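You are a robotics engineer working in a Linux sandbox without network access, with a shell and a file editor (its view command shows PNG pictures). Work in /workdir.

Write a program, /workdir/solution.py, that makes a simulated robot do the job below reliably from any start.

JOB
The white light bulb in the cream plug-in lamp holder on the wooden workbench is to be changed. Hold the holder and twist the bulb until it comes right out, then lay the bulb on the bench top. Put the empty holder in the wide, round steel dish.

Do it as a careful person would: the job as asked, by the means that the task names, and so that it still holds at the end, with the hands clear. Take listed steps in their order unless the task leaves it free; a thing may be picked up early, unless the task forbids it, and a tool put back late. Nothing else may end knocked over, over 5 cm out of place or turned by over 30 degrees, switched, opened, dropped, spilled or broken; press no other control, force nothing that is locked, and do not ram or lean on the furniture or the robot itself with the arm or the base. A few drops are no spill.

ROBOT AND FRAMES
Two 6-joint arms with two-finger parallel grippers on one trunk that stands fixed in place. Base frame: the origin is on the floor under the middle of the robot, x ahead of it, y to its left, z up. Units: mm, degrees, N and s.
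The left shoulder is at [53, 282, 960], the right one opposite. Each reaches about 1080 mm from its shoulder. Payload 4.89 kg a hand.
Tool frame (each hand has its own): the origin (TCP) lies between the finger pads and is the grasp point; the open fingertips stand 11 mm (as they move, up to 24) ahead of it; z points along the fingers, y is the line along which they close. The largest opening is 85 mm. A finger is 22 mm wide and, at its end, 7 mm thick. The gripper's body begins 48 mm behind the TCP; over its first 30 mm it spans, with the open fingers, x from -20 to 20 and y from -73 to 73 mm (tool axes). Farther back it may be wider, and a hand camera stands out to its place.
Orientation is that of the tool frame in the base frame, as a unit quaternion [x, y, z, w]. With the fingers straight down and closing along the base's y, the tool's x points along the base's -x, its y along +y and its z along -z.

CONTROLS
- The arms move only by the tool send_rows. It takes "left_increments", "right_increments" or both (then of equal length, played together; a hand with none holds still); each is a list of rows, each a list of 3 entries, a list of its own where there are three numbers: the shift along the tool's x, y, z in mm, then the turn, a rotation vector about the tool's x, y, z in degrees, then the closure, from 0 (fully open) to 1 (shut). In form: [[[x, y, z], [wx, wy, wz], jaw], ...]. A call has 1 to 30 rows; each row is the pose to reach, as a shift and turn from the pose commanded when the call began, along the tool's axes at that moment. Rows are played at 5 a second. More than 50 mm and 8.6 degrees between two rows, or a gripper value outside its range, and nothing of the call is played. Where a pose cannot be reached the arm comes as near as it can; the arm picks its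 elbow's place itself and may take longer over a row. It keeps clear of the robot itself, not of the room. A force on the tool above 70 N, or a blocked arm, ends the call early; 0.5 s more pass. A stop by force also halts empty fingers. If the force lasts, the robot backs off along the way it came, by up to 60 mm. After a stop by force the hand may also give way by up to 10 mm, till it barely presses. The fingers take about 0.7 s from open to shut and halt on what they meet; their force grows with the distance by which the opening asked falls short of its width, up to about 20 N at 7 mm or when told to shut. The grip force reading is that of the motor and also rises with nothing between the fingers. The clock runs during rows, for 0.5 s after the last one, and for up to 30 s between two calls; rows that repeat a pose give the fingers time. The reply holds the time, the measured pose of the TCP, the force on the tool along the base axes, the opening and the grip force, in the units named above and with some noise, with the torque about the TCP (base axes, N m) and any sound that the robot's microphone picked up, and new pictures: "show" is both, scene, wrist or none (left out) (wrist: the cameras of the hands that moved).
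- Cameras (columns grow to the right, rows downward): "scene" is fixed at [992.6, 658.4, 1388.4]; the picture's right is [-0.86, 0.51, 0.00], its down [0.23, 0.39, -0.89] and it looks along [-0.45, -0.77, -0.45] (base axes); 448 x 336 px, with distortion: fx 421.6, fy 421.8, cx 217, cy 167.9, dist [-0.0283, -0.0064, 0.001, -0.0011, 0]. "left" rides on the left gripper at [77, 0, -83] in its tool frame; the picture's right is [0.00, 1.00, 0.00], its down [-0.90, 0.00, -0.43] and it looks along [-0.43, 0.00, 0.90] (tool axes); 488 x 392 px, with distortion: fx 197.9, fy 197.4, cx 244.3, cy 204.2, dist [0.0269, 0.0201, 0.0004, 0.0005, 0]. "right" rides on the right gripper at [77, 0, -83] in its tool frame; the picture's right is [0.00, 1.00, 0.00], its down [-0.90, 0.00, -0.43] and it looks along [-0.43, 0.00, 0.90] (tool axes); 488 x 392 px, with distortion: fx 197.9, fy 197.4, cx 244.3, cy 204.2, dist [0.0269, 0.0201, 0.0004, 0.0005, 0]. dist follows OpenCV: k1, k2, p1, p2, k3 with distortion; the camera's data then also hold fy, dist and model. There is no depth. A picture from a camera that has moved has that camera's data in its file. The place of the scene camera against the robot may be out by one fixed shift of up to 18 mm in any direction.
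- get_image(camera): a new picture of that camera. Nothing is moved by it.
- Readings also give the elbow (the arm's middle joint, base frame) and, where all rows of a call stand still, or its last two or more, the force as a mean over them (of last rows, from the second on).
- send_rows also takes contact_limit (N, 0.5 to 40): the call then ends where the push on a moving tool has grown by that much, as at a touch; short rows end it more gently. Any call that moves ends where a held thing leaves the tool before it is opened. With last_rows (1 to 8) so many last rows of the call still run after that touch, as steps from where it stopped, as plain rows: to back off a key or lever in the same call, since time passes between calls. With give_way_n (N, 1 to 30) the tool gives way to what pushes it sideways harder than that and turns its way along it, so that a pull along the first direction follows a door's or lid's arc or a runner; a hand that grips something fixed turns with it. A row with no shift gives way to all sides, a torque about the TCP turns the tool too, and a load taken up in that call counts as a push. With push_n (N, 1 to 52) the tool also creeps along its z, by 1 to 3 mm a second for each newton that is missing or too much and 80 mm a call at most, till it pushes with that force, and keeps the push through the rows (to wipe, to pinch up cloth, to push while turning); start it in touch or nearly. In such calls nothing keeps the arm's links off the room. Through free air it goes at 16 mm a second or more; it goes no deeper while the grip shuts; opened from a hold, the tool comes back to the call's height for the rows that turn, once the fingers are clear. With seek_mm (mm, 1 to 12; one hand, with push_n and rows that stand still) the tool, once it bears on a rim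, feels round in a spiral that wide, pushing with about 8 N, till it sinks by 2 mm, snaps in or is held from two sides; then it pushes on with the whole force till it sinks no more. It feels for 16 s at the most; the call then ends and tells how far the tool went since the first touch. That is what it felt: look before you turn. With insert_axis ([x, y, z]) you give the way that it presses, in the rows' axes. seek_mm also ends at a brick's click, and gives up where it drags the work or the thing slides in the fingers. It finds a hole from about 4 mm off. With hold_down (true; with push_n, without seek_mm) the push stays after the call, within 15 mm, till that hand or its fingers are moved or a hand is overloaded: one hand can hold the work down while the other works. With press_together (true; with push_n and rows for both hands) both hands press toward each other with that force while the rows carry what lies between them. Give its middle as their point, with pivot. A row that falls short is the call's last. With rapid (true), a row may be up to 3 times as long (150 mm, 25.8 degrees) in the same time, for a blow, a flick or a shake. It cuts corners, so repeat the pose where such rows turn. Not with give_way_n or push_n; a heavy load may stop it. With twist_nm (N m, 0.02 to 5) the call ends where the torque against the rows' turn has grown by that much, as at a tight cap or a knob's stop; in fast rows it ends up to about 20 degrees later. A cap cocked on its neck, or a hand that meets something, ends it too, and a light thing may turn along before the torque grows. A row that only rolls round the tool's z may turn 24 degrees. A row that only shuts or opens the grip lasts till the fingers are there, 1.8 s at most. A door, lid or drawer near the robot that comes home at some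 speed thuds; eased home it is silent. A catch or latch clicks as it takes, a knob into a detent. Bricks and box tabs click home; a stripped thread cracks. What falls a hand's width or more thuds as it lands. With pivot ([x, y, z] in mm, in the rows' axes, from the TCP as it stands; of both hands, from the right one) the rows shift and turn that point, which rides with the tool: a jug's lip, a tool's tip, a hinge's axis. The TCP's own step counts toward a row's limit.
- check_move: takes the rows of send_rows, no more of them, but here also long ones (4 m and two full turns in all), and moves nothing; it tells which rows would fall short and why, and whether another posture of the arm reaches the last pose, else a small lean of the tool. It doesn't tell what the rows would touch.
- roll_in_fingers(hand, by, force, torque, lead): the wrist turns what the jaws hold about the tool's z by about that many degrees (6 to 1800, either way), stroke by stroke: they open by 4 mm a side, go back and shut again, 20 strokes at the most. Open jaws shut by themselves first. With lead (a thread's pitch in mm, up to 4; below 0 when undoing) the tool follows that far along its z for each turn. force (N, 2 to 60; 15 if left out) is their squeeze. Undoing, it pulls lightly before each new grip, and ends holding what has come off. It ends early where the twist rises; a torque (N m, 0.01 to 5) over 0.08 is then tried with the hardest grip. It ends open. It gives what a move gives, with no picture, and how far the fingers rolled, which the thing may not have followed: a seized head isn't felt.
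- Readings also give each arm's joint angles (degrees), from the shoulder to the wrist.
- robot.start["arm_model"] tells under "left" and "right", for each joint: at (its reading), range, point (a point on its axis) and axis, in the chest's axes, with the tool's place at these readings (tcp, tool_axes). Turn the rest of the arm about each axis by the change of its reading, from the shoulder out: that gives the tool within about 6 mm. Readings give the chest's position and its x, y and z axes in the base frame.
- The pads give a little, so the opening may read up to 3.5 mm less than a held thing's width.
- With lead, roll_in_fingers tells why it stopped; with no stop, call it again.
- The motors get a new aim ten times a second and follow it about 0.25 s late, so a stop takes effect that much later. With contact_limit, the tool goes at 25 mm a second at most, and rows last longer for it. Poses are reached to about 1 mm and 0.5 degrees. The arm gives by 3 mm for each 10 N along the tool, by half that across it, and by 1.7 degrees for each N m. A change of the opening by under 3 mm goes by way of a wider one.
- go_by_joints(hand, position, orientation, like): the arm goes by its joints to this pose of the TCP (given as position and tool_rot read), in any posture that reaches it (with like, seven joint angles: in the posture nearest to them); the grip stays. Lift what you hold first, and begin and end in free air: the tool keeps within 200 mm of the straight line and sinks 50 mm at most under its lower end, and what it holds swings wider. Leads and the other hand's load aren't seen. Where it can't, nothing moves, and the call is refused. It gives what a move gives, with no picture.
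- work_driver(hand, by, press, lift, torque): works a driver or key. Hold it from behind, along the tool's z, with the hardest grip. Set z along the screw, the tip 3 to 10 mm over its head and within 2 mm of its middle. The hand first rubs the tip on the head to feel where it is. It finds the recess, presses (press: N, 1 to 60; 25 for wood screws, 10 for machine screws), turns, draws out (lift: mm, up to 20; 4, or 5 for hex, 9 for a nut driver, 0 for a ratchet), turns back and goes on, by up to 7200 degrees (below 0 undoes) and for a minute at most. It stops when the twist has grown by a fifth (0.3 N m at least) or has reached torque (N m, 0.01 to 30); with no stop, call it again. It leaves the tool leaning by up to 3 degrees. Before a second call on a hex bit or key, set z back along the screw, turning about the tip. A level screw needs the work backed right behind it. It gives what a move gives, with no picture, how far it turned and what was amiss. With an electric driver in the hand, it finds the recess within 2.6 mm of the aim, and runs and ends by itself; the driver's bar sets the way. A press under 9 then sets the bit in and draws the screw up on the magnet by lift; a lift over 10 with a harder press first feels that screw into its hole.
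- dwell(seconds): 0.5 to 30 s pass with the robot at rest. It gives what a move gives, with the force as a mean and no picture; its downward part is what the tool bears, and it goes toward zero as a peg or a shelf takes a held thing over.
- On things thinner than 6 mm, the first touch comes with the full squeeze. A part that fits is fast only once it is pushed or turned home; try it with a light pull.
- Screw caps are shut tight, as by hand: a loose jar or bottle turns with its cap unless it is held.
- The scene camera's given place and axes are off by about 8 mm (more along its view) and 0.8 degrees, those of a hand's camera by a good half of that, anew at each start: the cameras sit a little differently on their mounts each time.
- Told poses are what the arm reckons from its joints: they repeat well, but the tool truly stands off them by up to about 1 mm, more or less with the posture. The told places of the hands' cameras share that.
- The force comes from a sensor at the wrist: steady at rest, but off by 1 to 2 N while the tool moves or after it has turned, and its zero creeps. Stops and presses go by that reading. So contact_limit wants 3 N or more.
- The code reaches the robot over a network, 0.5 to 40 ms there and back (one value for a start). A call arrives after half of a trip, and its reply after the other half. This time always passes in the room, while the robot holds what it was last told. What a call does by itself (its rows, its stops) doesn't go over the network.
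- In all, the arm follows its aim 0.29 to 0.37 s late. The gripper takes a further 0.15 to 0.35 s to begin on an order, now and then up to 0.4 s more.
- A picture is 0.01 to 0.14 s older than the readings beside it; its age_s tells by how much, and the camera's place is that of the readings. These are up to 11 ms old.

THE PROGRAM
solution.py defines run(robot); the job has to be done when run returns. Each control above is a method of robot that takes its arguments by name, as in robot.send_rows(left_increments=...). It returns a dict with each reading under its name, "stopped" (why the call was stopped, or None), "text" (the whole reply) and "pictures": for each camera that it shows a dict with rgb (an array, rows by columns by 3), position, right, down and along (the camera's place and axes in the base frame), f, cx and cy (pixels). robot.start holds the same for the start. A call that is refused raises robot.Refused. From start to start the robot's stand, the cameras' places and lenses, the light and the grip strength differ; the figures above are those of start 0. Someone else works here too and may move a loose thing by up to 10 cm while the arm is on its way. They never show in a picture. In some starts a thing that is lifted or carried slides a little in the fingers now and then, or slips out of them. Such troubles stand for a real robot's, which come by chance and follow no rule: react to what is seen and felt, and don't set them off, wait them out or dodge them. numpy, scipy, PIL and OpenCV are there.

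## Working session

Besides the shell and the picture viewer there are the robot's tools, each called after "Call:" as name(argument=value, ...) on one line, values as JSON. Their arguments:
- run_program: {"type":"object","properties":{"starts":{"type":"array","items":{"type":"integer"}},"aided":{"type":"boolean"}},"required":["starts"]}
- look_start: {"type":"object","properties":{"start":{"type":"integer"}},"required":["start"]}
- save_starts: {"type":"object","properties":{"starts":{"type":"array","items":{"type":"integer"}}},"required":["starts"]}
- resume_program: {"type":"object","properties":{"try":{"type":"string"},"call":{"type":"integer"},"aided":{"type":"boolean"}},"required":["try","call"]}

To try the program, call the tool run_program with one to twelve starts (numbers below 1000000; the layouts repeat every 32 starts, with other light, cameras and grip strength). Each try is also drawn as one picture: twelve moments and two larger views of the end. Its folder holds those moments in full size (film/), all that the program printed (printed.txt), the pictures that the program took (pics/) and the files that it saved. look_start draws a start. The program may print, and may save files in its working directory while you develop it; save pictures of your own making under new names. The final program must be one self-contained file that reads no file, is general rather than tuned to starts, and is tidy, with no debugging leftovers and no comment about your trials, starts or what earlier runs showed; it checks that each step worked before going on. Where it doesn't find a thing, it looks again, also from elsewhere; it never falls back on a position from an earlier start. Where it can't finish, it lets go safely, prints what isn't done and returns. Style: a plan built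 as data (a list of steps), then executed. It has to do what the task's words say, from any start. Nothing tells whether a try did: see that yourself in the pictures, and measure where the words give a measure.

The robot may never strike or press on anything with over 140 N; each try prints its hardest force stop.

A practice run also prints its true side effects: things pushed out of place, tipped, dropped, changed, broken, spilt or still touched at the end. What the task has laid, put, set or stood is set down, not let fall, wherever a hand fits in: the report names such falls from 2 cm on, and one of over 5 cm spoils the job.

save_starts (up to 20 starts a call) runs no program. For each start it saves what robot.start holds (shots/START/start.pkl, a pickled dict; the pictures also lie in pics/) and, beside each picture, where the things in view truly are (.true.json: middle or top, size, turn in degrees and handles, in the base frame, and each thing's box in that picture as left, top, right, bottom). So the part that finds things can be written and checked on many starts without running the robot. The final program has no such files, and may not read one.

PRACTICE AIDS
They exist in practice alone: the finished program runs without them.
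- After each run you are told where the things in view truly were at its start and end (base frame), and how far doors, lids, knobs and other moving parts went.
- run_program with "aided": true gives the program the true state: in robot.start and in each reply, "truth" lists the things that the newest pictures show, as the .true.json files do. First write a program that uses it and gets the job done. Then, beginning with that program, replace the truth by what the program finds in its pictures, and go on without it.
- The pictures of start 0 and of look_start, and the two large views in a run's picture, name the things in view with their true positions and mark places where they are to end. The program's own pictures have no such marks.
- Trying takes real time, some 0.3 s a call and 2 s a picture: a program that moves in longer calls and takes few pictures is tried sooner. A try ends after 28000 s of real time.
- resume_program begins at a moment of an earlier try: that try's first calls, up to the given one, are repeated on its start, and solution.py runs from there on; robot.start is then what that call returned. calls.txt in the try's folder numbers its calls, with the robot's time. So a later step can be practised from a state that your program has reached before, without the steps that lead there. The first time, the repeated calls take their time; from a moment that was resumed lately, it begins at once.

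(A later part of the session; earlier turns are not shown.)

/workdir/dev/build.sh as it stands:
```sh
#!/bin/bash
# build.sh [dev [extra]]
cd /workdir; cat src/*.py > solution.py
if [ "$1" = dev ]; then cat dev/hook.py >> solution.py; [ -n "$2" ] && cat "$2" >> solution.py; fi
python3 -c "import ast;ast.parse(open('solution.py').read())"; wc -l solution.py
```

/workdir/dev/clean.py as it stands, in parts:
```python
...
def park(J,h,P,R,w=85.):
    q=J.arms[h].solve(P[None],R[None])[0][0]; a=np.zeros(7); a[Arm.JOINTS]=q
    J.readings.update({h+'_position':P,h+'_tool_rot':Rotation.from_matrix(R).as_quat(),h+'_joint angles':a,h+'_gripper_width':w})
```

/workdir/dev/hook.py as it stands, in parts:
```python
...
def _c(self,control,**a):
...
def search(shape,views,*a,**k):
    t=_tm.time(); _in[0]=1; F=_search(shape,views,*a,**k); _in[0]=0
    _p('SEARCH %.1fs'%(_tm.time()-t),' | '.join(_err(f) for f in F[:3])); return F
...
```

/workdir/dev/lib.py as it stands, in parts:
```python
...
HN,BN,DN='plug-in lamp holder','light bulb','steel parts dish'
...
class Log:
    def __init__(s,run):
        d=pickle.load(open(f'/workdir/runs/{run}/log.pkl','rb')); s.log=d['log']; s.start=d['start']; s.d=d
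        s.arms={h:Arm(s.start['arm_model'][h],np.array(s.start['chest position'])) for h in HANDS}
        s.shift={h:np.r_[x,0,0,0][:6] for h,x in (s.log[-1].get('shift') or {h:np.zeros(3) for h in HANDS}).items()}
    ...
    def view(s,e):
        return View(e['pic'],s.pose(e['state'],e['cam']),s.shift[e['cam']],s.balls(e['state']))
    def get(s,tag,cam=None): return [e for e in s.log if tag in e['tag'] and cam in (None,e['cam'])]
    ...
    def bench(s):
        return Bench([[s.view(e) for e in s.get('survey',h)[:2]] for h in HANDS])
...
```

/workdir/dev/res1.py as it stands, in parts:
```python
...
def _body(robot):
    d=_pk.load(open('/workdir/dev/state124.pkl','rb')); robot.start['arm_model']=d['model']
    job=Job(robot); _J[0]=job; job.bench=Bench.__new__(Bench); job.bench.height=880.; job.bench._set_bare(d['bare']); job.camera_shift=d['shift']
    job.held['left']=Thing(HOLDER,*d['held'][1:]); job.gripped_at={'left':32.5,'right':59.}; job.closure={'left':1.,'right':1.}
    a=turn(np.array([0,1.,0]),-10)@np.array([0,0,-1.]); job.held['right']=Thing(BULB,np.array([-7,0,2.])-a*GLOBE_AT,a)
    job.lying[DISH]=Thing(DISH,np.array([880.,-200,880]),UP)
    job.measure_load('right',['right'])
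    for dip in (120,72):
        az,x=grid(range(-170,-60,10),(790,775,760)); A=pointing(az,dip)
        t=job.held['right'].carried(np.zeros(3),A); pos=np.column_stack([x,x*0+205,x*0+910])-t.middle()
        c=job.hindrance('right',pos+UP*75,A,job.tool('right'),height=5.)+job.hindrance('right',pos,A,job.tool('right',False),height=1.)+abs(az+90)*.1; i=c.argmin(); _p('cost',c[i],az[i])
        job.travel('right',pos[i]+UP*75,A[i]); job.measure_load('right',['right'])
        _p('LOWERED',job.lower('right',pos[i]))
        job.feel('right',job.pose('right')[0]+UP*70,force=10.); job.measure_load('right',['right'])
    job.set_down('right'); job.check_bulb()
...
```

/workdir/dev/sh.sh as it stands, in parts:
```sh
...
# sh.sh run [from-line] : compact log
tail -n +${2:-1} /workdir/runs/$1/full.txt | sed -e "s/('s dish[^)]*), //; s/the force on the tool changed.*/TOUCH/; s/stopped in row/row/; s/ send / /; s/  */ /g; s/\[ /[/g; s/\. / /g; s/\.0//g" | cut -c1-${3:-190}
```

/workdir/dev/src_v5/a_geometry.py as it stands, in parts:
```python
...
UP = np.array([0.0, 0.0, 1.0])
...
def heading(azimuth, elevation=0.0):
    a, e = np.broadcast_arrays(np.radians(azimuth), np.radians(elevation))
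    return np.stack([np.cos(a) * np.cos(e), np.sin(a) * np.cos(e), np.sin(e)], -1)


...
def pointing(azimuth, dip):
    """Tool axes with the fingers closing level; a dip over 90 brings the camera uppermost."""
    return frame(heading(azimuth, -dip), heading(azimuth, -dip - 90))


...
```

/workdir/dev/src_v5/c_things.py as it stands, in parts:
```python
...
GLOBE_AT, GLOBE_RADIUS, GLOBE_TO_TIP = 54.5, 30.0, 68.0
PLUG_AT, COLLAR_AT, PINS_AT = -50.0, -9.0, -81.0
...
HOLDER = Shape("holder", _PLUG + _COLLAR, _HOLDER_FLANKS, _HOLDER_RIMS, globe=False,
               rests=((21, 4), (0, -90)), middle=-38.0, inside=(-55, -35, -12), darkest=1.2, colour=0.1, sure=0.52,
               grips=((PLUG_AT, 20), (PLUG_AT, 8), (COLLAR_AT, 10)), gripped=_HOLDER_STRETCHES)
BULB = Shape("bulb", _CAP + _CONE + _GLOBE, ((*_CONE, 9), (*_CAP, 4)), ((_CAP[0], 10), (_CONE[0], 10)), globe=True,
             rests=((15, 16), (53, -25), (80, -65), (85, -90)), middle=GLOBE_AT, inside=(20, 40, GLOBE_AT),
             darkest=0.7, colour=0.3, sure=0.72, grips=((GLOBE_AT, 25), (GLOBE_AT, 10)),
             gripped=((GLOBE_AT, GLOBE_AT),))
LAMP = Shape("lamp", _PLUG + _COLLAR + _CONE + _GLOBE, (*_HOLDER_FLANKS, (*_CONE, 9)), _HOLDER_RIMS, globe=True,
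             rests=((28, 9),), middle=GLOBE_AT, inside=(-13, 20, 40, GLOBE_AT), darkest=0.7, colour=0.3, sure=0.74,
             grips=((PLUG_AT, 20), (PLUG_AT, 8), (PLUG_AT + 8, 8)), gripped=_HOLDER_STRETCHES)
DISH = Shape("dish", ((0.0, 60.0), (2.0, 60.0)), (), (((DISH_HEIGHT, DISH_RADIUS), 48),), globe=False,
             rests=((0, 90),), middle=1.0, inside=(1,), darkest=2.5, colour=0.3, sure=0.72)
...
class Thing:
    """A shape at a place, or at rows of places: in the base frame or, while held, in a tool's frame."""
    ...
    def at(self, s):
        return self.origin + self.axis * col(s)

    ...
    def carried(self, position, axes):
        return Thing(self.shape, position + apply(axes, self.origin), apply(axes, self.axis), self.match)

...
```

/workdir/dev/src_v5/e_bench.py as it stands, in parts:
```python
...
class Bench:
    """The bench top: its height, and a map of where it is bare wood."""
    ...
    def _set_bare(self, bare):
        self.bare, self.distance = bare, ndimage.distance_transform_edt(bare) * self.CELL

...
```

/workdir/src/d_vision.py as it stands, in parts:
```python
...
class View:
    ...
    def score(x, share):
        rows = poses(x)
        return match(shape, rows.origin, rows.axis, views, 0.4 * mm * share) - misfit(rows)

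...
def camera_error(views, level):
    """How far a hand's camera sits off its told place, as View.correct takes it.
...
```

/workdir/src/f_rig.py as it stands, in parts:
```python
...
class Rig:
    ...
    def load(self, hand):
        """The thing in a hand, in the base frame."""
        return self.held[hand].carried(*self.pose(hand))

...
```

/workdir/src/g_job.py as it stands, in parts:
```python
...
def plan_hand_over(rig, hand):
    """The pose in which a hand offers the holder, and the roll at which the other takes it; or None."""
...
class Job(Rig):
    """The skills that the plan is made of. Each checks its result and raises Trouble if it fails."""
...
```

Call:
run_program(starts=[137,135,200,201,202,203,204,205], aided=true)

```text
start 137: the program ran to its end; ended at 58 s after 21 calls; force stops 0; side effects: none; picture: runs/026_start137/film.png
truly, at the start (base frame, mm): plug-in lamp holder middle [873.0, 133.0, 901.0], turned 56.0 degrees; steel parts dish middle [830.0, -200.0, 901.0], turned 0.0 degrees; pencil middle [723.0, 30.0, 884.0], turned -82.0 degrees; order card middle [743.0, -350.0, 880.0], turned -96.0 degrees; light bulb middle [874.0, 60.0, 918.0], turned 56.0 degrees
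truly, at the end (base frame, mm): plug-in lamp holder middle [873.0, 133.0, 901.0], turned 56.0 degrees; steel parts dish middle [830.0, -200.0, 901.0], turned 0.0 degrees; small glazed picture middle [908.0, -10.0, 887.0], turned -86.0 degrees; sponge middle [1058.0, -190.0, 896.0]; order card middle [743.0, -350.0, 880.0], turned -96.0 degrees; light bulb middle [874.0, 60.0, 918.0], turned 56.0 degrees; ink pad middle [898.0, -380.0, 888.0], turned 0.0 degrees; pencil middle [723.0, 30.0, 884.0], turned -82.0 degrees; sanding block middle [798.0, 510.0, 895.0], turned -20.0 degrees; rubber stamp middle [898.0, -510.0, 919.0], turned -85.0 degrees; glass cleaner middle [1208.0, -250.0, 1015.0], turned -70.0 degrees; bare pine moulding middle [913.0, 350.0, 888.0], turned 90.0 degrees; order card middle [768.0, -510.0, 880.0], turned -86.0 degrees; pen pot middle [1218.0, -90.0, 929.0], turned -90.0 degrees; parcel scale middle [1138.0, -470.0, 889.0], turned -90.0 degrees
truly, parts that move: left finishing bench drawer slides from 0 (shut) to 385 (open) mm: 0 at the start, 0 to 0 on the way, 0 at the end; vice jaw slides from 0 (shut) to 80 (open) mm: -0 at the start, -0 to -0 on the way, -0 at the end; right finishing bench drawer slides from 0 (shut) to 385 (open) mm: 0 at the start, 0 to 0 on the way, 0 at the end; parcel scale tare button slides from 0 (shut) to 2 (open) mm: -0 at the start, -0 to -0 on the way, -0 at the end

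start 135: the program ran to its end; ended at 53 s after 21 calls; force stops 0; side effects: none; picture: runs/026_start135/film.png
truly, at the start (base frame, mm): plug-in lamp holder middle [973.0, 133.0, 901.0], turned 56.0 degrees; steel parts dish middle [930.0, -200.0, 901.0], turned 0.0 degrees; order card middle [843.0, -350.0, 880.0], turned -96.0 degrees; pencil middle [823.0, 30.0, 884.0], turned -82.0 degrees
truly, at the end (base frame, mm): plug-in lamp holder middle [973.0, 133.0, 901.0], turned 56.0 degrees; steel parts dish middle [930.0, -200.0, 901.0], turned 0.0 degrees; order card middle [843.0, -350.0, 880.0], turned -96.0 degrees; ink pad middle [998.0, -380.0, 888.0], turned 0.0 degrees; small glazed picture middle [1008.0, -10.0, 887.0], turned -86.0 degrees; sponge middle [1158.0, -190.0, 896.0]; light bulb middle [974.0, 60.0, 918.0], turned 56.0 degrees; pencil middle [823.0, 30.0, 884.0], turned -82.0 degrees; right finishing bench drawer middle [1008.0, -172.0, 741.0], slid to 0.0 (shut 0.0, open 385.0); rubber stamp middle [998.0, -510.0, 919.0], turned -85.0 degrees; order card middle [868.0, -510.0, 880.0], turned -86.0 degrees; sanding block middle [898.0, 510.0, 895.0], turned -20.0 degrees; glass cleaner trigger middle [1295.0, -216.0, 1105.0], turned to -0.0 degrees (shut 0.0, open 20.0); glass cleaner middle [1308.0, -250.0, 1015.0], turned -70.0 degrees; pen pot middle [1318.0, -90.0, 929.0], turned -90.0 degrees; bare pine moulding middle [1013.0, 350.0, 888.0], turned 90.0 degrees
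truly, parts that move: vice jaw slides from 0 (shut) to 80 (open) mm: -0 at the start, -0 to -0 on the way, -0 at the end; right finishing bench drawer slides from 0 (shut) to 385 (open) mm: 0 at the start, 0 to 0 on the way, 0 at the end; glass cleaner trigger turns from 0 (shut) to 20 (open) degrees: -0 at the start, -0 to -0 on the way, -0 at the end; parcel scale tare button slides from 0 (shut) to 2 (open) mm: -0 at the start, -0 to -0 on the way, -0 at the end

start 200: the program ran to its end; ended at 57 s after 21 calls; force stops 0; side effects: none; picture: runs/026_start200/film.png
truly, at the start (base frame, mm): plug-in lamp holder middle [923.0, 133.0, 901.0], turned 56.0 degrees; steel parts dish middle [880.0, -200.0, 901.0], turned 0.0 degrees; pencil middle [773.0, 30.0, 884.0], turned -82.0 degrees; order card middle [793.0, -350.0, 880.0], turned -96.0 degrees
truly, at the end (base frame, mm): plug-in lamp holder middle [923.0, 133.0, 901.0], turned 56.0 degrees; steel parts dish middle [880.0, -200.0, 901.0], turned 0.0 degrees; order card middle [793.0, -350.0, 880.0], turned -96.0 degrees; small glazed picture middle [958.0, -10.0, 887.0], turned -86.0 degrees; ink pad middle [948.0, -380.0, 888.0], turned 0.0 degrees; sponge middle [1108.0, -190.0, 896.0]; light bulb middle [924.0, 60.0, 918.0], turned 56.0 degrees; pencil middle [773.0, 30.0, 884.0], turned -82.0 degrees; sanding block middle [848.0, 510.0, 895.0], turned -20.0 degrees; rubber stamp middle [948.0, -510.0, 919.0], turned -85.0 degrees; order card middle [818.0, -510.0, 880.0], turned -86.0 degrees; glass cleaner trigger middle [1245.0, -216.0, 1105.0], turned to -0.0 degrees (shut 0.0, open 20.0); glass cleaner middle [1258.0, -250.0, 1015.0], turned -70.0 degrees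; bare pine moulding middle [963.0, 350.0, 888.0], turned 90.0 degrees; pen pot middle [1268.0, -90.0, 929.0], turned -90.0 degrees; parcel scale middle [1188.0, -470.0, 889.0], turned -90.0 degrees
truly, parts that move: vice jaw slides from 0 (shut) to 80 (open) mm: -0 at the start, -0 to -0 on the way, -0 at the end; glass cleaner trigger turns from 0 (shut) to 20 (open) degrees: -0 at the start, -0 to -0 on the way, -0 at the end; parcel scale tare button slides from 0 (shut) to 2 (open) mm: -0 at the start, -0 to -0 on the way, -0 at the end

start 201: the program ran to its end; ended at 57 s after 21 calls; force stops 0; side effects: none; picture: runs/026_start201/film.png
truly, at the start (base frame, mm): plug-in lamp holder middle [873.0, 133.0, 901.0], turned 56.0 degrees; steel parts dish middle [830.0, -200.0, 901.0], turned 0.0 degrees; order card middle [743.0, -350.0, 880.0], turned -96.0 degrees; sanding block middle [798.0, 510.0, 895.0], turned -20.0 degrees; pencil middle [723.0, 30.0, 884.0], turned -82.0 degrees; bare pine moulding middle [913.0, 350.0, 888.0], turned 90.0 degrees
truly, at the end (base frame, mm): plug-in lamp holder middle [873.0, 133.0, 901.0], turned 56.0 degrees; steel parts dish middle [830.0, -200.0, 901.0], turned 0.0 degrees; small glazed picture middle [908.0, -10.0, 887.0], turned -86.0 degrees; sponge middle [1058.0, -190.0, 896.0]; order card middle [743.0, -350.0, 880.0], turned -96.0 degrees; light bulb middle [874.0, 60.0, 918.0], turned 56.0 degrees; ink pad middle [898.0, -380.0, 888.0], turned 0.0 degrees; pencil middle [723.0, 30.0, 884.0], turned -82.0 degrees; sanding block middle [798.0, 510.0, 895.0], turned -20.0 degrees; rubber stamp middle [898.0, -510.0, 919.0], turned -85.0 degrees; glass cleaner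 middle [1208.0, -250.0, 1015.0], turned -70.0 degrees; order card middle [768.0, -510.0, 880.0], turned -86.0 degrees; bare pine moulding middle [913.0, 350.0, 888.0], turned 90.0 degrees; pen pot middle [1218.0, -90.0, 929.0], turned -90.0 degrees; parcel scale middle [1138.0, -470.0, 889.0], turned -90.0 degrees
truly, parts that move: left finishing bench drawer slides from 0 (shut) to 385 (open) mm: 0 at the start, 0 to 0 on the way, 0 at the end; vice jaw slides from 0 (shut) to 80 (open) mm: -0 at the start, -0 to -0 on the way, -0 at the end; right finishing bench drawer slides from 0 (shut) to 385 (open) mm: 0 at the start, 0 to 0 on the way, 0 at the end; parcel scale tare button slides from 0 (shut) to 2 (open) mm: -0 at the start, -0 to -0 on the way, -0 at the end

start 202: the program ran to its end; ended at 54 s after 21 calls; force stops 0; side effects: none; picture: runs/026_start202/film.png
truly, at the start (base frame, mm): plug-in lamp holder middle [973.0, 133.0, 901.0], turned 56.0 degrees; steel parts dish middle [930.0, -200.0, 901.0], turned 0.0 degrees; sanding block middle [898.0, 510.0, 895.0], turned -20.0 degrees; pencil middle [823.0, 30.0, 884.0], turned -82.0 degrees
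truly, at the end (base frame, mm): plug-in lamp holder middle [973.0, 133.0, 901.0], turned 56.0 degrees; steel parts dish middle [930.0, -200.0, 901.0], turned 0.0 degrees; order card middle [843.0, -350.0, 880.0], turned -96.0 degrees; ink pad middle [998.0, -380.0, 888.0], turned 0.0 degrees; small glazed picture middle [1008.0, -10.0, 887.0], turned -86.0 degrees; sponge middle [1158.0, -190.0, 896.0]; light bulb middle [974.0, 60.0, 918.0], turned 56.0 degrees; pencil middle [823.0, 30.0, 884.0], turned -82.0 degrees; right finishing bench drawer middle [1008.0, -172.0, 741.0], slid to 0.0 (shut 0.0, open 385.0); sanding block middle [898.0, 510.0, 895.0], turned -20.0 degrees; glass cleaner trigger middle [1295.0, -216.0, 1105.0], turned to -0.0 degrees (shut 0.0, open 20.0); glass cleaner middle [1308.0, -250.0, 1015.0], turned -70.0 degrees; bare pine moulding middle [1013.0, 350.0, 888.0], turned 90.0 degrees; pen pot middle [1318.0, -90.0, 929.0], turned -90.0 degrees; vice jaw middle [783.0, 770.0, 950.0], slid to -0.0 (shut 0.0, open 80.0); parcel scale middle [1238.0, -470.0, 889.0], turned -90.0 degrees
truly, parts that move: vice jaw slides from 0 (shut) to 80 (open) mm: -0 at the start, -0 to -0 on the way, -0 at the end; right finishing bench drawer slides from 0 (shut) to 385 (open) mm: 0 at the start, 0 to 0 on the way, 0 at the end; glass cleaner trigger turns from 0 (shut) to 20 (open) degrees: -0 at the start, -0 to -0 on the way, -0 at the end; parcel scale tare button slides from 0 (shut) to 2 (open) mm: -0 at the start, -0 to -0 on the way, -0 at the end

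start 203: the program ran to its end; ended at 57 s after 21 calls; force stops 0; side effects: none; picture: runs/026_start203/film.png
truly, at the start (base frame, mm): plug-in lamp holder middle [923.0, 133.0, 901.0], turned 56.0 degrees; steel parts dish middle [880.0, -200.0, 901.0], turned 0.0 degrees; order card middle [793.0, -350.0, 880.0], turned -96.0 degrees; pencil middle [773.0, 30.0, 884.0], turned -82.0 degrees
truly, at the end (base frame, mm): plug-in lamp holder middle [923.0, 133.0, 901.0], turned 56.0 degrees; steel parts dish middle [880.0, -200.0, 901.0], turned 0.0 degrees; order card middle [793.0, -350.0, 880.0], turned -96.0 degrees; small glazed picture middle [958.0, -10.0, 887.0], turned -86.0 degrees; ink pad middle [948.0, -380.0, 888.0], turned 0.0 degrees; sponge middle [1108.0, -190.0, 896.0]; light bulb middle [924.0, 60.0, 918.0], turned 56.0 degrees; pencil middle [773.0, 30.0, 884.0], turned -82.0 degrees; sanding block middle [848.0, 510.0, 895.0], turned -20.0 degrees; rubber stamp middle [948.0, -510.0, 919.0], turned -85.0 degrees; order card middle [818.0, -510.0, 880.0], turned -86.0 degrees; glass cleaner middle [1258.0, -250.0, 1015.0], turned -70.0 degrees; bare pine moulding middle [963.0, 350.0, 888.0], turned 90.0 degrees; pen pot middle [1268.0, -90.0, 929.0], turned -90.0 degrees; parcel scale middle [1188.0, -470.0, 889.0], turned -90.0 degrees
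truly, parts that move: vice jaw slides from 0 (shut) to 80 (open) mm: -0 at the start, -0 to -0 on the way, -0 at the end; parcel scale tare button slides from 0 (shut) to 2 (open) mm: -0 at the start, -0 to -0 on the way, -0 at the end

start 204: the program ran to its end; ended at 57 s after 21 calls; force stops 0; side effects: none; picture: runs/026_start204/film.png
truly, at the start (base frame, mm): plug-in lamp holder middle [873.0, 133.0, 901.0], turned 56.0 degrees; steel parts dish middle [830.0, -200.0, 901.0], turned 0.0 degrees; pencil middle [723.0, 30.0, 884.0], turned -82.0 degrees; light bulb middle [874.0, 60.0, 918.0], turned 56.0 degrees; sanding block middle [798.0, 510.0, 895.0], turned -20.0 degrees
truly, at the end (base frame, mm): plug-in lamp holder middle [873.0, 133.0, 901.0], turned 56.0 degrees; steel parts dish middle [830.0, -200.0, 901.0], turned 0.0 degrees; small glazed picture middle [908.0, -10.0, 887.0], turned -86.0 degrees; sponge middle [1058.0, -190.0, 896.0]; order card middle [743.0, -350.0, 880.0], turned -96.0 degrees; light bulb middle [874.0, 60.0, 918.0], turned 56.0 degrees; ink pad middle [898.0, -380.0, 888.0], turned 0.0 degrees; pencil middle [723.0, 30.0, 884.0], turned -82.0 degrees; sanding block middle [798.0, 510.0, 895.0], turned -20.0 degrees; rubber stamp middle [898.0, -510.0, 919.0], turned -85.0 degrees; glass cleaner middle [1208.0, -250.0, 1015.0], turned -70.0 degrees; bare pine moulding middle [913.0, 350.0, 888.0], turned 90.0 degrees; order card middle [768.0, -510.0, 880.0], turned -86.0 degrees; pen pot middle [1218.0, -90.0, 929.0], turned -90.0 degrees; parcel scale middle [1138.0, -470.0, 889.0], turned -90.0 degrees
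truly, parts that move: left finishing bench drawer slides from 0 (shut) to 385 (open) mm: 0 at the start, 0 to 0 on the way, 0 at the end; vice jaw slides from 0 (shut) to 80 (open) mm: -0 at the start, -0 to -0 on the way, -0 at the end; right finishing bench drawer slides from 0 (shut) to 385 (open) mm: 0 at the start, 0 to 0 on the way, 0 at the end; parcel scale tare button slides from 0 (shut) to 2 (open) mm: -0 at the start, -0 to -0 on the way, -0 at the end

start 205: the program ran to its end; ended at 54 s after 21 calls; force stops 0; side effects: none; picture: runs/026_start205/film.png
truly, at the start (base frame, mm): plug-in lamp holder middle [973.0, 133.0, 901.0], turned 56.0 degrees; steel parts dish middle [930.0, -200.0, 901.0], turned 0.0 degrees; pencil middle [823.0, 30.0, 884.0], turned -82.0 degrees
truly, at the end (base frame, mm): plug-in lamp holder middle [973.0, 133.0, 901.0], turned 56.0 degrees; steel parts dish middle [930.0, -200.0, 901.0], turned 0.0 degrees; order card middle [843.0, -350.0, 880.0], turned -96.0 degrees; ink pad middle [998.0, -380.0, 888.0], turned 0.0 degrees; small glazed picture middle [1008.0, -10.0, 887.0], turned -86.0 degrees; sponge middle [1158.0, -190.0, 896.0]; light bulb middle [974.0, 60.0, 918.0], turned 56.0 degrees; pencil middle [823.0, 30.0, 884.0], turned -82.0 degrees; sanding block middle [898.0, 510.0, 895.0], turned -20.0 degrees; glass cleaner trigger middle [1295.0, -216.0, 1105.0], turned to -0.0 degrees (shut 0.0, open 20.0); glass cleaner middle [1308.0, -250.0, 1015.0], turned -70.0 degrees; bare pine moulding middle [1013.0, 350.0, 888.0], turned 90.0 degrees; parcel scale middle [1238.0, -470.0, 889.0], turned -90.0 degrees; pen pot middle [1318.0, -90.0, 929.0], turned -90.0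 degrees; vice jaw middle [783.0, 770.0, 950.0], slid to -0.0 (shut 0.0, open 80.0)
truly, parts that move: vice jaw slides from 0 (shut) to 80 (open) mm: -0 at the start, -0 to -0 on the way, -0 at the end; parcel scale tare button slides from 0 (shut) to 2 (open) mm: -0 at the start, -0 to -0 on the way, -0 at the end; glass cleaner trigger turns from 0 (shut) to 20 (open) degrees: -0 at the start, -0 to -0 on the way, -0 at the end
```

```bash
cd /workdir; cat > dev/t37.py <<'E'
exec(open('/workdir/dev/lib.py').read())
for r in sorted(glob.glob('/workdir/runs/026_*')):
    r=r.split('/')[-1]; L=Log(r); new=dict(L.shift); print(r,new['left'],new['right'],L.d['bench'][0])
    T={}
    for e in L.log:
        for t in e['state'].get('truth',[]): T[t['name']]=np.array(t['centre'])
    B=L.bench()
    for mode in ('shift only','full'):
        out=[]
        for h,shape,n,s0 in (('left',LAMP,HN,-40.),('right',DISH,DN,21.)):
            if mode=='shift only':
                L.shift[h]=np.zeros(6); _c=climb
                def climb(score,start,spread,a,b): return start if score.__name__=='all_fit' else _c(score,start,spread,a,b)
                L.shift[h]=camera_error([L.view(e) for e in L.get('survey',h)],880.); climb=_c
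            else: L.shift[h]=new[h]
            views=[L.view(e) for e in L.get('close_look',h)]
            t=search(shape,views,B,T[n]+([0,-95,0] if shape is LAMP else 0),45.)[0]; out.append('%s m%.2f %s'%(shape.name,t.match,t.at(s0)-T[n]))
        print('   %-10s'%mode,*out)
E
python3 dev/t37.py; grep -h SHIFT runs/026_start137/full.txt
```

```text
026_start135 [-0.4  3.3 -5.3 -0.5  0.1 -0.1] [ 4.1  0.4 -4.   0.1  0.8 -0.9] 880.0
   shift only lamp m0.93 [-0.1 -1.3  1. ] dish m0.93 [1.1 2.3 4.6]
   full       lamp m0.96 [-0.7  0.   1.1] dish m1.13 [-0.   0.8  2.1]
026_start137 [-0.8 -0.5  1.1  0.2  0.   0.2] [  3.6   0.7 -13.1   0.7   0.7   0.1] 880.0
   shift only lamp m0.97 [ 0.6 -0.3  0.2] dish m0.97 [2.7 0.6 2.3]
   full       lamp m0.98 [ 0.7 -0.4 -0.3] dish m1.23 [0.2 0.4 2.6]
026_start200 [-4.5 -0.7  2.7  0.2 -0.1 -0.2] [-1.3 -0.9  4.  -0.2  0.  -0.2] 880.0
   shift only lamp m0.96 [0.  0.3 1. ] dish m1.16 [-0.3  0.1  2.2]
   full       lamp m0.99 [-0.1 -0.1  0.7] dish m1.22 [-0.4  0.6  1.5]
026_start201 [-0.5 -4.3 -8.9 -0.1  0.5 -0. ] [-1.2 -0.6 -5.1 -0.4  0.  -1. ] 881.0
   shift only lamp m0.94 [ 1.6 -1.8  0.3] dish m1.25 [ 0.9 -0.2  1.6]
   full       lamp m0.96 [ 0.5 -1.  -0. ] dish m1.24 [0.8 0.  1.6]
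026_start202 [-3.4 -6.   1.8  0.1  0.5 -0.1] [-4.8 -1.9 10.1 -0.5  0.2 -0.2] 881.5
   shift only lamp m0.95 [ 1.4 -1.3  2.3] dish m1.14 [-1.   0.6  1.7]
   full       lamp m0.96 [ 0.5 -0.8  1.7] dish m1.18 [-1.   1.1  1.2]
026_start203 [-2.9 -3.8  2.3 -0.1 -0.2  0.3] [ 3.3  1.8 -2.9 -0.   0.3 -0. ] 881.0
   shift only lamp m1.00 [-1.   0.2  0.5] dish m1.16 [-0.6  0.5  1.8]
   full       lamp m1.00 [-0.5  0.3  1. ] dish m1.23 [-1.2  0.6  1.6]
026_start204 [-0.4  2.3 -1.2 -0.   0.1  0.3] [ 0.1 -0.  -6.2  0.2  0.4  0. ] 880.5
   shift only lamp m0.96 [ 0.1 -1.   0.6] dish m1.14 [ 2.  -0.1  1.2]
   full       lamp m0.97 [-0.6 -0.2  0.3] dish m1.26 [0.6 0.  1.7]
026_start205 [-3.7 -3.2  8.6  0.3  0.6  0.6] [ 1.2  0.8 -5.8  0.1 -0.2  0.3] 881.5
   shift only lamp m0.92 [ 1.1 -0.9  1.5] dish m1.15 [0.7 0.8 0.2]
   full       lamp m0.94 [ 0.5 -0.7  1.2] dish m1.15 [0.7 1.  0.4]
  10.7 SHIFT [-0.8 -0.5  1.1  0.2  0.   0.2] 7.9s
  22.8 SHIFT [  3.6   0.7 -13.1   0.7   0.7   0.1] 4.0s
```

```bash
cd /workdir; cat dev/res1.py; cat > dev/res2.py <<'E'

# ---- resume: the arm model comes from the first try's start
_MODEL=@@
_run3=run
def run(robot):
    print(sorted(robot.start))
    for k,v in _MODEL.items():
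        if k not in robot.start: robot.start[k]=v
    _run3(robot)
E
python3 - <<'E'
import pickle
st=pickle.load(open('/workdir/shots/1/start.pkl','rb'))
s=open('/workdir/dev/res2.py').read().replace('@@',repr({k:st[k] for k in ('arm_model','chest position')}))
open('/workdir/dev/res2.py','w').write(s)
E
dev/build.sh dev dev/res2.py
```

```text
_run0=_run
def _body(robot):
    d=_pk.load(open('/workdir/dev/state124.pkl','rb')); robot.start['arm_model']=d['model']
    job=Job(robot); _J[0]=job; job.bench=Bench.__new__(Bench); job.bench.height=880.; job.bench._set_bare(d['bare']); job.camera_shift=d['shift']
    job.held['left']=Thing(HOLDER,*d['held'][1:]); job.gripped_at={'left':32.5,'right':59.}; job.closure={'left':1.,'right':1.}
    a=turn(np.array([0,1.,0]),-10)@np.array([0,0,-1.]); job.held['right']=Thing(BULB,np.array([-7,0,2.])-a*GLOBE_AT,a)
    job.lying[DISH]=Thing(DISH,np.array([880.,-200,880]),UP)
    job.measure_load('right',['right'])
    for dip in (120,72):
        az,x=grid(range(-170,-60,10),(790,775,760)); A=pointing(az,dip)
        t=job.held['right'].carried(np.zeros(3),A); pos=np.column_stack([x,x*0+205,x*0+910])-t.middle()
        c=job.hindrance('right',pos+UP*75,A,job.tool('right'),height=5.)+job.hindrance('right',pos,A,job.tool('right',False),height=1.)+abs(az+90)*.1; i=c.argmin(); _p('cost',c[i],az[i])
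        job.travel('right',pos[i]+UP*75,A[i]); job.measure_load('right',['right'])
        _p('LOWERED',job.lower('right',pos[i]))
        job.feel('right',job.pose('right')[0]+UP*70,force=10.); job.measure_load('right',['right'])
    job.set_down('right'); job.check_bulb()
_run=_body
1644 solution.py
```

Call:
resume_program(try="025_start129", call=26, aided=true)

```text
start 129: the program ran to its end; ended at 563 s after 166 calls; force stops 0; side effects: none; picture: runs/027_start129/film.png
truly, at the start (base frame, mm): plug-in lamp holder middle [973.0, 133.0, 901.0], turned 56.0 degrees; steel parts dish middle [930.0, -200.0, 901.0], turned 0.0 degrees; pencil middle [823.0, 30.0, 884.0], turned -82.0 degrees
truly, at the end (base frame, mm): plug-in lamp holder middle [922.0, -206.0, 912.0], turned 159.0 degrees; steel parts dish middle [930.0, -200.0, 901.0], turned 0.0 degrees; order card middle [843.0, -350.0, 880.0], turned -96.0 degrees; order card middle [868.0, -510.0, 880.0], turned -86.0 degrees; light bulb middle [862.0, 197.0, 905.0], turned -152.0 degrees; ink pad middle [998.0, -380.0, 888.0], turned 0.0 degrees; rubber stamp middle [998.0, -510.0, 919.0], turned -85.0 degrees; bare pine moulding middle [1013.0, 350.0, 888.0], turned 90.0 degrees
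truly, parts that move: right finishing bench drawer slides from 0 (shut) to 385 (open) mm: 0 at the start, 0 to 0 on the way, 0 at the end; left finishing bench drawer slides from 0 (shut) to 385 (open) mm: 0 at the start, 0 to 0 on the way, 0 at the end; vice jaw slides from 0 (shut) to 80 (open) mm: -0 at the start, -0 to -0 on the way, -0 at the end; vice screw bar turns from 0 (shut) to 200 (open) degrees: -0 at the start, -0 to -0 on the way, -0 at the end; glass cleaner trigger turns from 0 (shut) to 20 (open) degrees: -0 at the start, -0 to -0 on the way, -0 at the end; parcel scale tare button slides from 0 (shut) to 2 (open) mm: -0 at the start, -0 to -0 on the way, -0 at the end
['arm_model', 'chest axes', 'chest position', "left joints allow a turn about the tool's z of", 'left_elbow', 'left_gripper_force', 'left_gripper_width', 'left_joint angles', 'left_position', 'left_tool_rot', 'left_torque', 'left_wrist_force', 'pictures', 'right_elbow', 'right_gripper_force', 'right_gripper_width', 'right_joint angles', 'right_position', 'right_tool_rot', 'right_torque', 'right_wrist_force', 'stopped', 'text', 'time_s', 'truth']
put the holder in the dish: the holder sat badly in the left hand and has been set down
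put the holder in the dish: the holder sat badly in the left hand and has been set down
Done: the bulb lies on the bench top and the empty holder is in the dish.
```

```bash
cd /workdir; grep -v " send \| dwel " runs/027_start129/full.txt | sed -e "s/('s dish[^)]*), //; s/  */ /g; s/\[ /[/g; s/\. / /g; s/\.0//g" | grep -v " PIC " | cut -c1-200
```

```text
 64.8 STEP look over the bench bench None
 74.3 SHIFT [-2.2 -1.9 2.2 -0.2 0.1 0.5] 1.8s
 86.7 SHIFT [-2.8 -2.2 0.4 0.4 -0.2 0.3] 1.7s
 86.7 SEARCH 4.9s lamp m=0.55 at [917.7 37.8 904.1] az 15 sl 23 err [-184.3 -245.2 6.1] | lamp m=0.50 at [927.9 44.6 898.1] az -1 sl 6 err [-174.1 -238.4 0.1] | lamp m=0.50 at [845.5 -542.9 902.7] az 
 86.7 SEARCH 0.3s dish m=0.94 at [929.1 -197.9 901.1] az 116 sl 90 err [-0.9 2.1 0.1] | dish m=0.55 at [1006.1 -29.1 900.3] az -7 sl 89 err [76.1 170.9 -0.7] | dish m=0.53 at [846.4 -327.1 900.4] az -
 86.7 OK
 86.7 STEP take the lamp by its holder bench 880
 103.3 SEARCH 1.9s lamp m=0.49 at [903.6 75.5 913.9] az 3 sl 11 err [-198.4 -207.5 15.9] | lamp m=0.48 at [1013.6 -84.6 901.3] az 114 sl 17 err [-88.4 -367.6 3.3] | lamp m=0.47 at [1000.3 5.2 901.2] a
 110.1 SEARCH 1.8s lamp m=0.52 at [926.8 67.6 910.2] az 2 sl 11 err [-175.2 -215.4 12.2] | lamp m=0.50 at [926.2 39.5 905.1] az 9 sl 11 err [-175.8 -243.5 7.1] | lamp m=0.47 at [889.2 -91.4 903.3] az 
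 119 SEARCH 2.4s lamp m=0.48 at [864 -298.6 912.8] az -109 sl 11 err [-238 -581.6 14.8] | lamp m=0.47 at [821.6 -446 901.8] az -67 sl 17 err [-280.4 -729 3.8] | lamp m=0.47 at [899.7 -550 904.6] az 12
 129.2 SEARCH 1.9s lamp m=0.60 at [771 -283.2 902.4] az 72 sl 13 err [-331 -566.2 4.4] | lamp m=0.58 at [979 -204 906.9] az 170 sl 11 err [-123 -487 8.9] | lamp m=0.52 at [789.5 -215.7 915 ] az 85 sl 
 138.4 SEARCH 2.2s lamp m=0.51 at [815.1 -371.4 906.6] az 84 sl 21 err [-286.9 -654.4 8.6] | lamp m=0.49 at [984.4 -200.5 911.4] az -171 sl 8 err [-117.6 -483.5 13.4] | lamp m=0.48 at [1013.2 -307.6 9
 148.4 SEARCH 2.9s lamp m=0.48 at [844.9 -544.3 901.6] az 91 sl 20 err [-257.1 -827.3 3.6] | lamp m=0.48 at [818.7 -277.8 910.2] az -88 sl -2 err [-283.3 -560.8 12.2] | lamp m=0.47 at [806.7 -403.7 90
 169.4 SEARCH 2.1s lamp m=12 at [1101.5 283 901.2] az -36 sl 7 err [-0.5 0 3.2] | lamp m=0.60 at [786.5 42.4 917.7] az -83 sl -6 err [-315.5 -240.6 19.7] | lamp m=0.58 at [788.6 70 907.1] az -86 sl 13
 194.6 SEARCH 2s lamp m=17 at [1103.3 282.8 898.2] az -37 sl 8 err [1.3 -0.2 0.2] | lamp m=0.63 at [1102.8 279.6 904.4] az -46 sl 25 err [0.8 -3.4 6.4] | lamp m=0.51 at [1183.8 227.3 907 ] az 151 sl 1
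 194.6 PLAN plan_grasp 0.6s None
 205.2 PLAN plan_grasp 0.2s None
 205.2 PLAN plan_grasp 0.7s None
 205.2 PLAN plan_grasp 0.1s None
 205.2 PLAN plan_grasp 0.5s [1092.1 288.2 910 ]
 213.9 FIT lamp m=0.82 at [1101.3 283 900.7] az -36 sl 7 err [-0.7 0 2.7]
 213.9 FIT lamp m=0.81 at [1101.3 283 900.7] az -36 sl 7 err [-0.7 0 2.7]
 217.8 FIT lamp m=0.77 at [1101.3 282.6 900.9] az -36 sl 6 err [-0.7 -0.4 2.9]
 217.8 FIT lamp m=0.78 at [1101.3 282.6 900.9] az -36 sl 6 err [-0.7 -0.4 2.9]
 224.8 FIT lamp m=0.75 at [1101.7 282.3 936 ] az -36 sl 6 err [-0.3 0.3 2 ] shift 1
 224.8 OK
 224.8 STEP twist the bulb right out bench 880
 224.8 PLAN plan_twisting 2.8s [895.9 276.5 960.7]
 232.7 FIT lamp m=0.66 at [899.4 256 950.3] az -101 sl 29 err [-0.6 1 0.3] shift 9
 239.3 FIT lamp m=0.64 at [899.5 255.6 949.9] az -101 sl 29 err [-0.5 1.6 0.9] shift 0
 286.3 #71 roll twist_bulb_out right 0 [881.2 164 1000.5] z [2 9 -5.] w 59.5 q [17 68 32 140 40 -152.] F [5.3, 0.6, 0.7] it has come off its thread and is still held 
 289.7 FIT holder m=0.55 at [899.2 253.8 950.4] az -102 sl 29 err [0.2 0.8 0.4] shift 1
 289.7 OK
 289.7 STEP lay the bulb on the bench top bench 880
 293.4 PLAN plan_set_down 0.6s [880 196 910.]
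 307.6 FIT bulb m=0.72 at [885.4 208.7 957.1] az -120 sl 45 err [-0.6 0.7 0.1] shift 1
 307.6 PLAN plan_set_down 0.4s [865 195.5 909.1]
 323 OK
 323 STEP see that the bulb lies there bench 880
 332.2 SEARCH 1.2s bulb m=0.97 at [861.3 197.3 906.2] az -121 sl 15 err [-0.7 0.3 1.2] | bulb m=0.89 at [868.4 187.4 905.1] az -159 sl 20 err [6.4 -9.6 0.1] | bulb m=0.72 at [868.1 172.6 906.9] az 155
 332.2 OK
 332.2 STEP put the holder in the dish bench 880
 332.2 PLAN plan_set_down 0.3s None
 338.8 PLAN plan_hand_over 7.2s None
 338.8 PLAN plan_set_down 0.1s [917.7 240.4 918.8]
 359.8 TROUBLE
 359.8 STEP recover bench 880
 371.1 OK
 371.1 STEP see that the bulb lies there bench 880
 378 SEARCH 2.7s bulb m=0.92 at [862.1 197.2 906.2] az -121 sl 15 err [0.1 0.2 1.2] | bulb m=0.70 at [855.6 191.3 925.9] az -107 sl -55 err [-6.4 -5.7 20.9] | bulb m=0.61 at [847.2 181.6 928.9] az -10
 378 OK
 378 STEP put the holder in the dish bench 880
 388.3 SEARCH 1.9s holder m=0.56 at [926.2 227.5 899.1] az -52 sl 7 err [1.2 0.5 1.1] | holder m=0.45 at [936.2 212.8 904.2] az 123 sl -11 err [11.2 -14.2 6.2] | holder m=0.42 at [903.9 75.4 915.4] az
 393.4 PLAN plan_grasp 0.6s None
 393.4 PLAN plan_grasp 4.2s None
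 393.4 PLAN plan_grasp 0.6s None
 393.4 PLAN plan_grasp 4.4s None
 393.4 PLAN plan_grasp 0.5s None
 393.4 PLAN plan_grasp 0.2s [944.2 204.5 909.8]
 407.3 FIT holder m=0.56 at [926.7 227 897.7] az -52 sl 8 err [1.7 -0 -0.3]
 407.3 FIT holder m=0.56 at [926.7 227 897.6] az -52 sl 8 err [1.7 -0 -0.4]
 411.2 FIT holder m=0.52 at [926.2 227.6 898.5] az -52 sl 7 err [1.2 0.6 0.5]
 411.2 FIT holder m=0.51 at [926.2 227.6 898.5] az -52 sl 7 err [1.2 0.6 0.5]
 417.9 FIT holder m=0.63 at [926.3 227.4 935 ] az -52 sl 7 err [0.3 -0.6 1 ] shift 1
 417.9 PLAN plan_set_down 0.3s None
 417.9 PLAN plan_hand_over 4.8s None
 417.9 PLAN plan_set_down 0.1s [935.9 229.9 907.6]
 436 TROUBLE
 436 STEP recover bench 880
 444.7 OK
 444.7 STEP see that the bulb lies there bench 880
 451.7 SEARCH 1.9s bulb m=0.96 at [861.2 196.3 907.1] az -122 sl 16 err [-0.8 -0.7 2.1] | bulb m=0.62 at [846.3 181.2 929.7] az -14 sl -74 err [-15.7 -15.8 24.7] | bulb m=0.60 at [855.3 15.1 905.7] az
 451.7 OK
 451.7 STEP put the holder in the dish bench 880
 461 SEARCH 2s holder m=0.69 at [908.4 245.4 900.2] az -30 sl 7 err [0.4 0.4 2.2] | holder m=0.47 at [923 235.3 904.8] az 144 sl -11 err [15 -9.7 6.8] | holder m=0.36 at [916.8 88.2 912 ] az -168 sl -
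 466.4 PLAN plan_grasp 0.7s None
 466.4 PLAN plan_grasp 4.3s None
 466.4 PLAN plan_grasp 0.5s None
 466.4 PLAN plan_grasp 3.7s None
 466.4 PLAN plan_grasp 0.3s None
 466.4 PLAN plan_grasp 0.1s [934.6 230.3 907.7]
 479.1 FIT holder m=0.65 at [908.7 245 900.7] az -29 sl 8 err [0.7 -0 2.7]
 479.1 FIT holder m=0.65 at [908.7 245 900.7] az -29 sl 8 err [0.7 -0 2.7]
 482.9 FIT holder m=0.62 at [908.5 245.7 899.8] az -30 sl 6 err [0.5 0.7 1.8]
 482.9 FIT holder m=0.62 at [908.5 245.7 899.9] az -30 sl 6 err [0.5 0.7 1.9]
 489.7 FIT holder m=0.54 at [912.8 243.5 909.5] az -29 sl 33 err [0.8 0.5 1.5] shift 37
 489.7 PLAN plan_set_down 0.2s None
 489.7 PLAN plan_hand_over 6.7s [819.2 159.6 979.9]
 508.3 FIT holder m=0.52 at [852.8 135.7 968.9] az 158 sl 3 err [-1.2 0.7 0.9] shift 3
 513.5 FIT holder m=0.45 at [852.7 135.6 968.1] az 158 sl 2 err [-1.3 0.6 0.1] shift 1
 533.7 PLAN plan_set_down 0.8s [924.8 -211.1 927 ]
 539.4 FIT holder m=0.54 at [928.7 -200.4 980.7] az 70 sl -10 err [-0.3 0.6 0.7] shift 1
 539.4 FIT dish m=0.94 at [929 -198.7 902.7] az -179 sl 89 err [-1 1.3 1.7]
 539.4 FIT dish m=0.85 at [929.2 -198.7 902.6] az -32 sl 90 err [-0.8 1.3 1.6]
 558.3 FIT dish m=0.82 at [929.1 -199 902.1] az -146 sl 90 err [-0.9 1 1.1]
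 558.3 SEARCH 1.6s holder m=0.63 at [921.9 -205 912.3] az 72 sl 6 err [-0.1 1 0.3] | holder m=0.41 at [930.5 -190.2 914.6] az -108 sl -9 err [8.5 15.8 2.6] | holder m=0.27 at [915.5 -221.3 913.8] az -
 558.3 OK
 558.3 STEP take the hands clear bench 880
 563.4 OK
```

View /workdir/runs/027_start129/film.png

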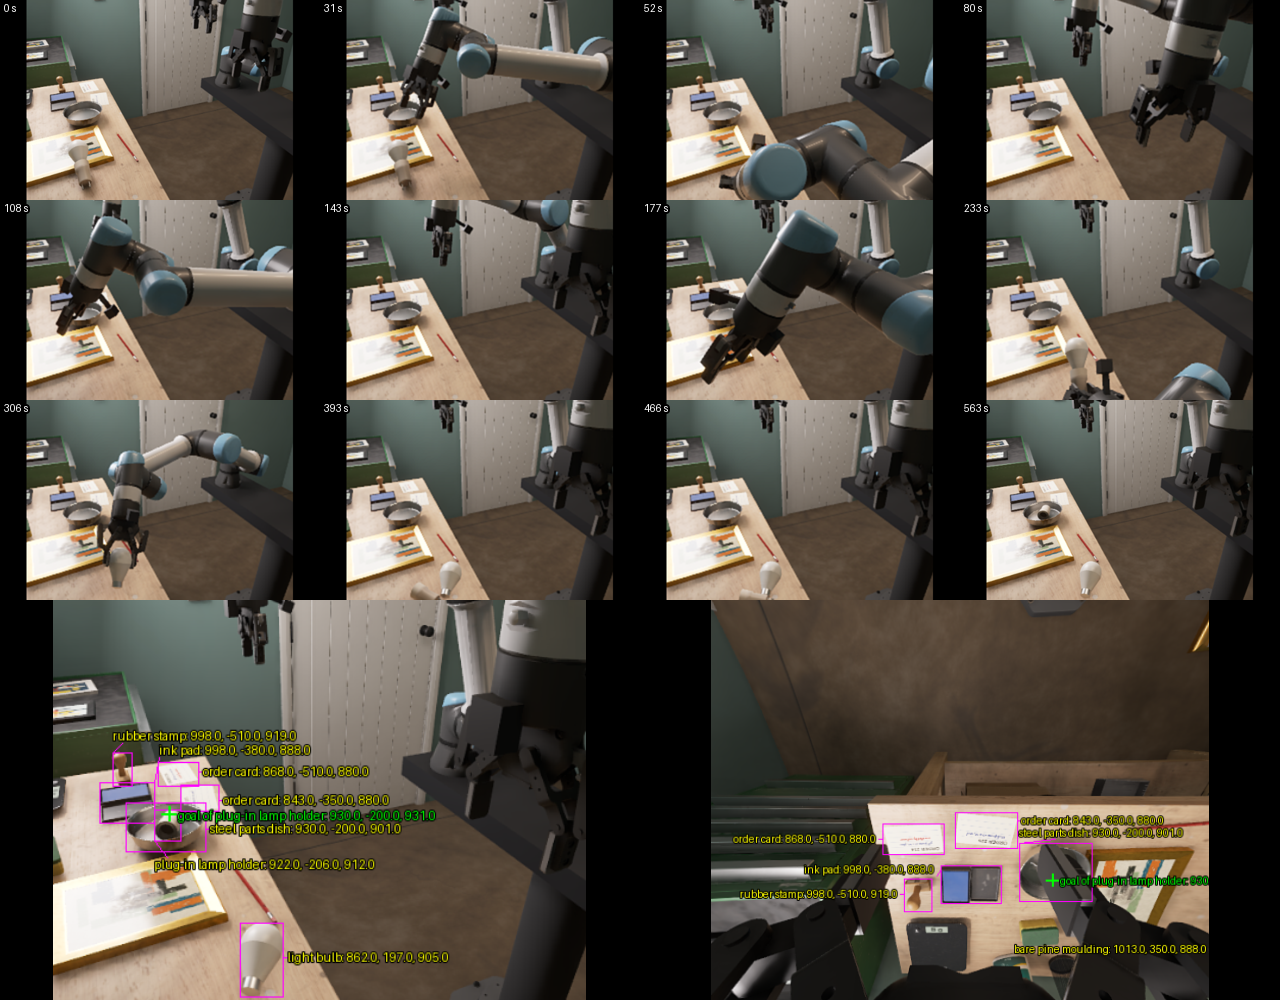

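```bash
cd /workdir; cat > dev/t38.py <<'E'
exec(open('/workdir/dev/clean.py').read())
r=sys.argv[1]; L=Log(r); X={'026_start204':873,'026_start200':923,'026_start202':973}[r]
class FR(FakeRobot): start=L.start
J=Job(FR()); J.bench=Bench.__new__(Bench); J.bench.height=880.; J.bench._set_bare(L.d['bench'][1])
J.lying[DISH]=Thing(DISH,np.array([X-43,-200,880.]),UP)
a=heading(-121,16); J.lying[BULB]=Thing(BULB,np.array([X-121,180,910.])-a*GLOBE_AT,a)
park(J,'right',np.array([680,-400,1180.]),pointing(0,90))
for grip,w in ((PLUG_AT,32.5),(COLLAR_AT,40.)):
  for side in (1,-1):
    out=[]
    for lean in (-30,-10,10,25,40,55):
        onward=np.array([side*np.cos(np.radians(lean)),0,np.sin(np.radians(lean))]); ax=onward if grip==PLUG_AT else -onward
        J.held['left']=Thing(HOLDER,np.array([0,0,7.])-ax*grip,ax); park(J,'left',np.array([X-80,350,980.]),pointing(0,80),w)
        t=time.time(); p=plan_hand_over(J,'left'); t=time.time()-t
        if p: H=J.held['left'].carried(p[0],p[1]); out.append('%d: az%4.0f z%3.0f r%4.0f %.0fs'%(lean,np.degrees(np.arctan2(H.axis[1],H.axis[0]))%360-180,H.origin[2]-880,p[2],t))
        else: out.append('%d: ------------- %.0fs'%(lean,t))
    print(X,grip,side,' | '.join(out),flush=True)
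E
(python3 dev/t38.py 026_start202 > dev/o0.txt 2>&1 & python3 dev/t38.py 026_start200 > dev/o1.txt 2>&1; wait); cat dev/o0.txt dev/o1.txt
```

```text
973 -50.0 1 -30: ------------- 23s | -10: az   0 z 75 r -45 0s | 10: az  20 z 75 r -45 1s | 25: az  20 z 90 r -30 3s | 40: ------------- 11s | 55: ------------- 11s
973 -50.0 -1 -30: ------------- 17s | -10: az  20 z 75 r -45 1s | 10: az  20 z 75 r -45 3s | 25: az  20 z 90 r -30 6s | 40: ------------- 12s | 55: ------------- 11s
973 -9.0 1 -30: ------------- 4s | -10: ------------- 6s | 10: az -20 z 90 r -60 5s | 25: az -20 z 75 r -45 13s | 40: az -20 z 75 r -45 9s | 55: az -20 z 90 r -60 13s
973 -9.0 -1 -30: ------------- 3s | -10: ------------- 6s | 10: az -20 z 75 r -45 6s | 25: az -20 z 75 r -45 6s | 40: az -20 z 75 r -45 7s | 55: az -20 z 90 r -60 7s
923 -50.0 1 -30: ------------- 28s | -10: az  20 z 75 r -45 0s | 10: az  20 z 75 r -45 0s | 25: az  20 z 75 r -45 1s | 40: ------------- 15s | 55: ------------- 13s
923 -50.0 -1 -30: ------------- 24s | -10: az  20 z 75 r -45 0s | 10: az   0 z 90 r -30 1s | 25: az  20 z 75 r -30 1s | 40: ------------- 15s | 55: ------------- 14s
923 -9.0 1 -30: ------------- 6s | -10: az -20 z 75 r -45 4s | 10: az -20 z110 r -60 5s | 25: az -20 z110 r -60 9s | 40: az -20 z 75 r -45 6s | 55: az -20 z110 r -60 11s
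923 -9.0 -1 -30: ------------- 6s | -10: az -20 z 75 r -45 4s | 10: az -20 z 75 r -45 4s | 25: az -20 z 75 r -45 5s | 40: az -20 z 75 r -45 5s | 55: az -20 z 90 r -60 5s
```

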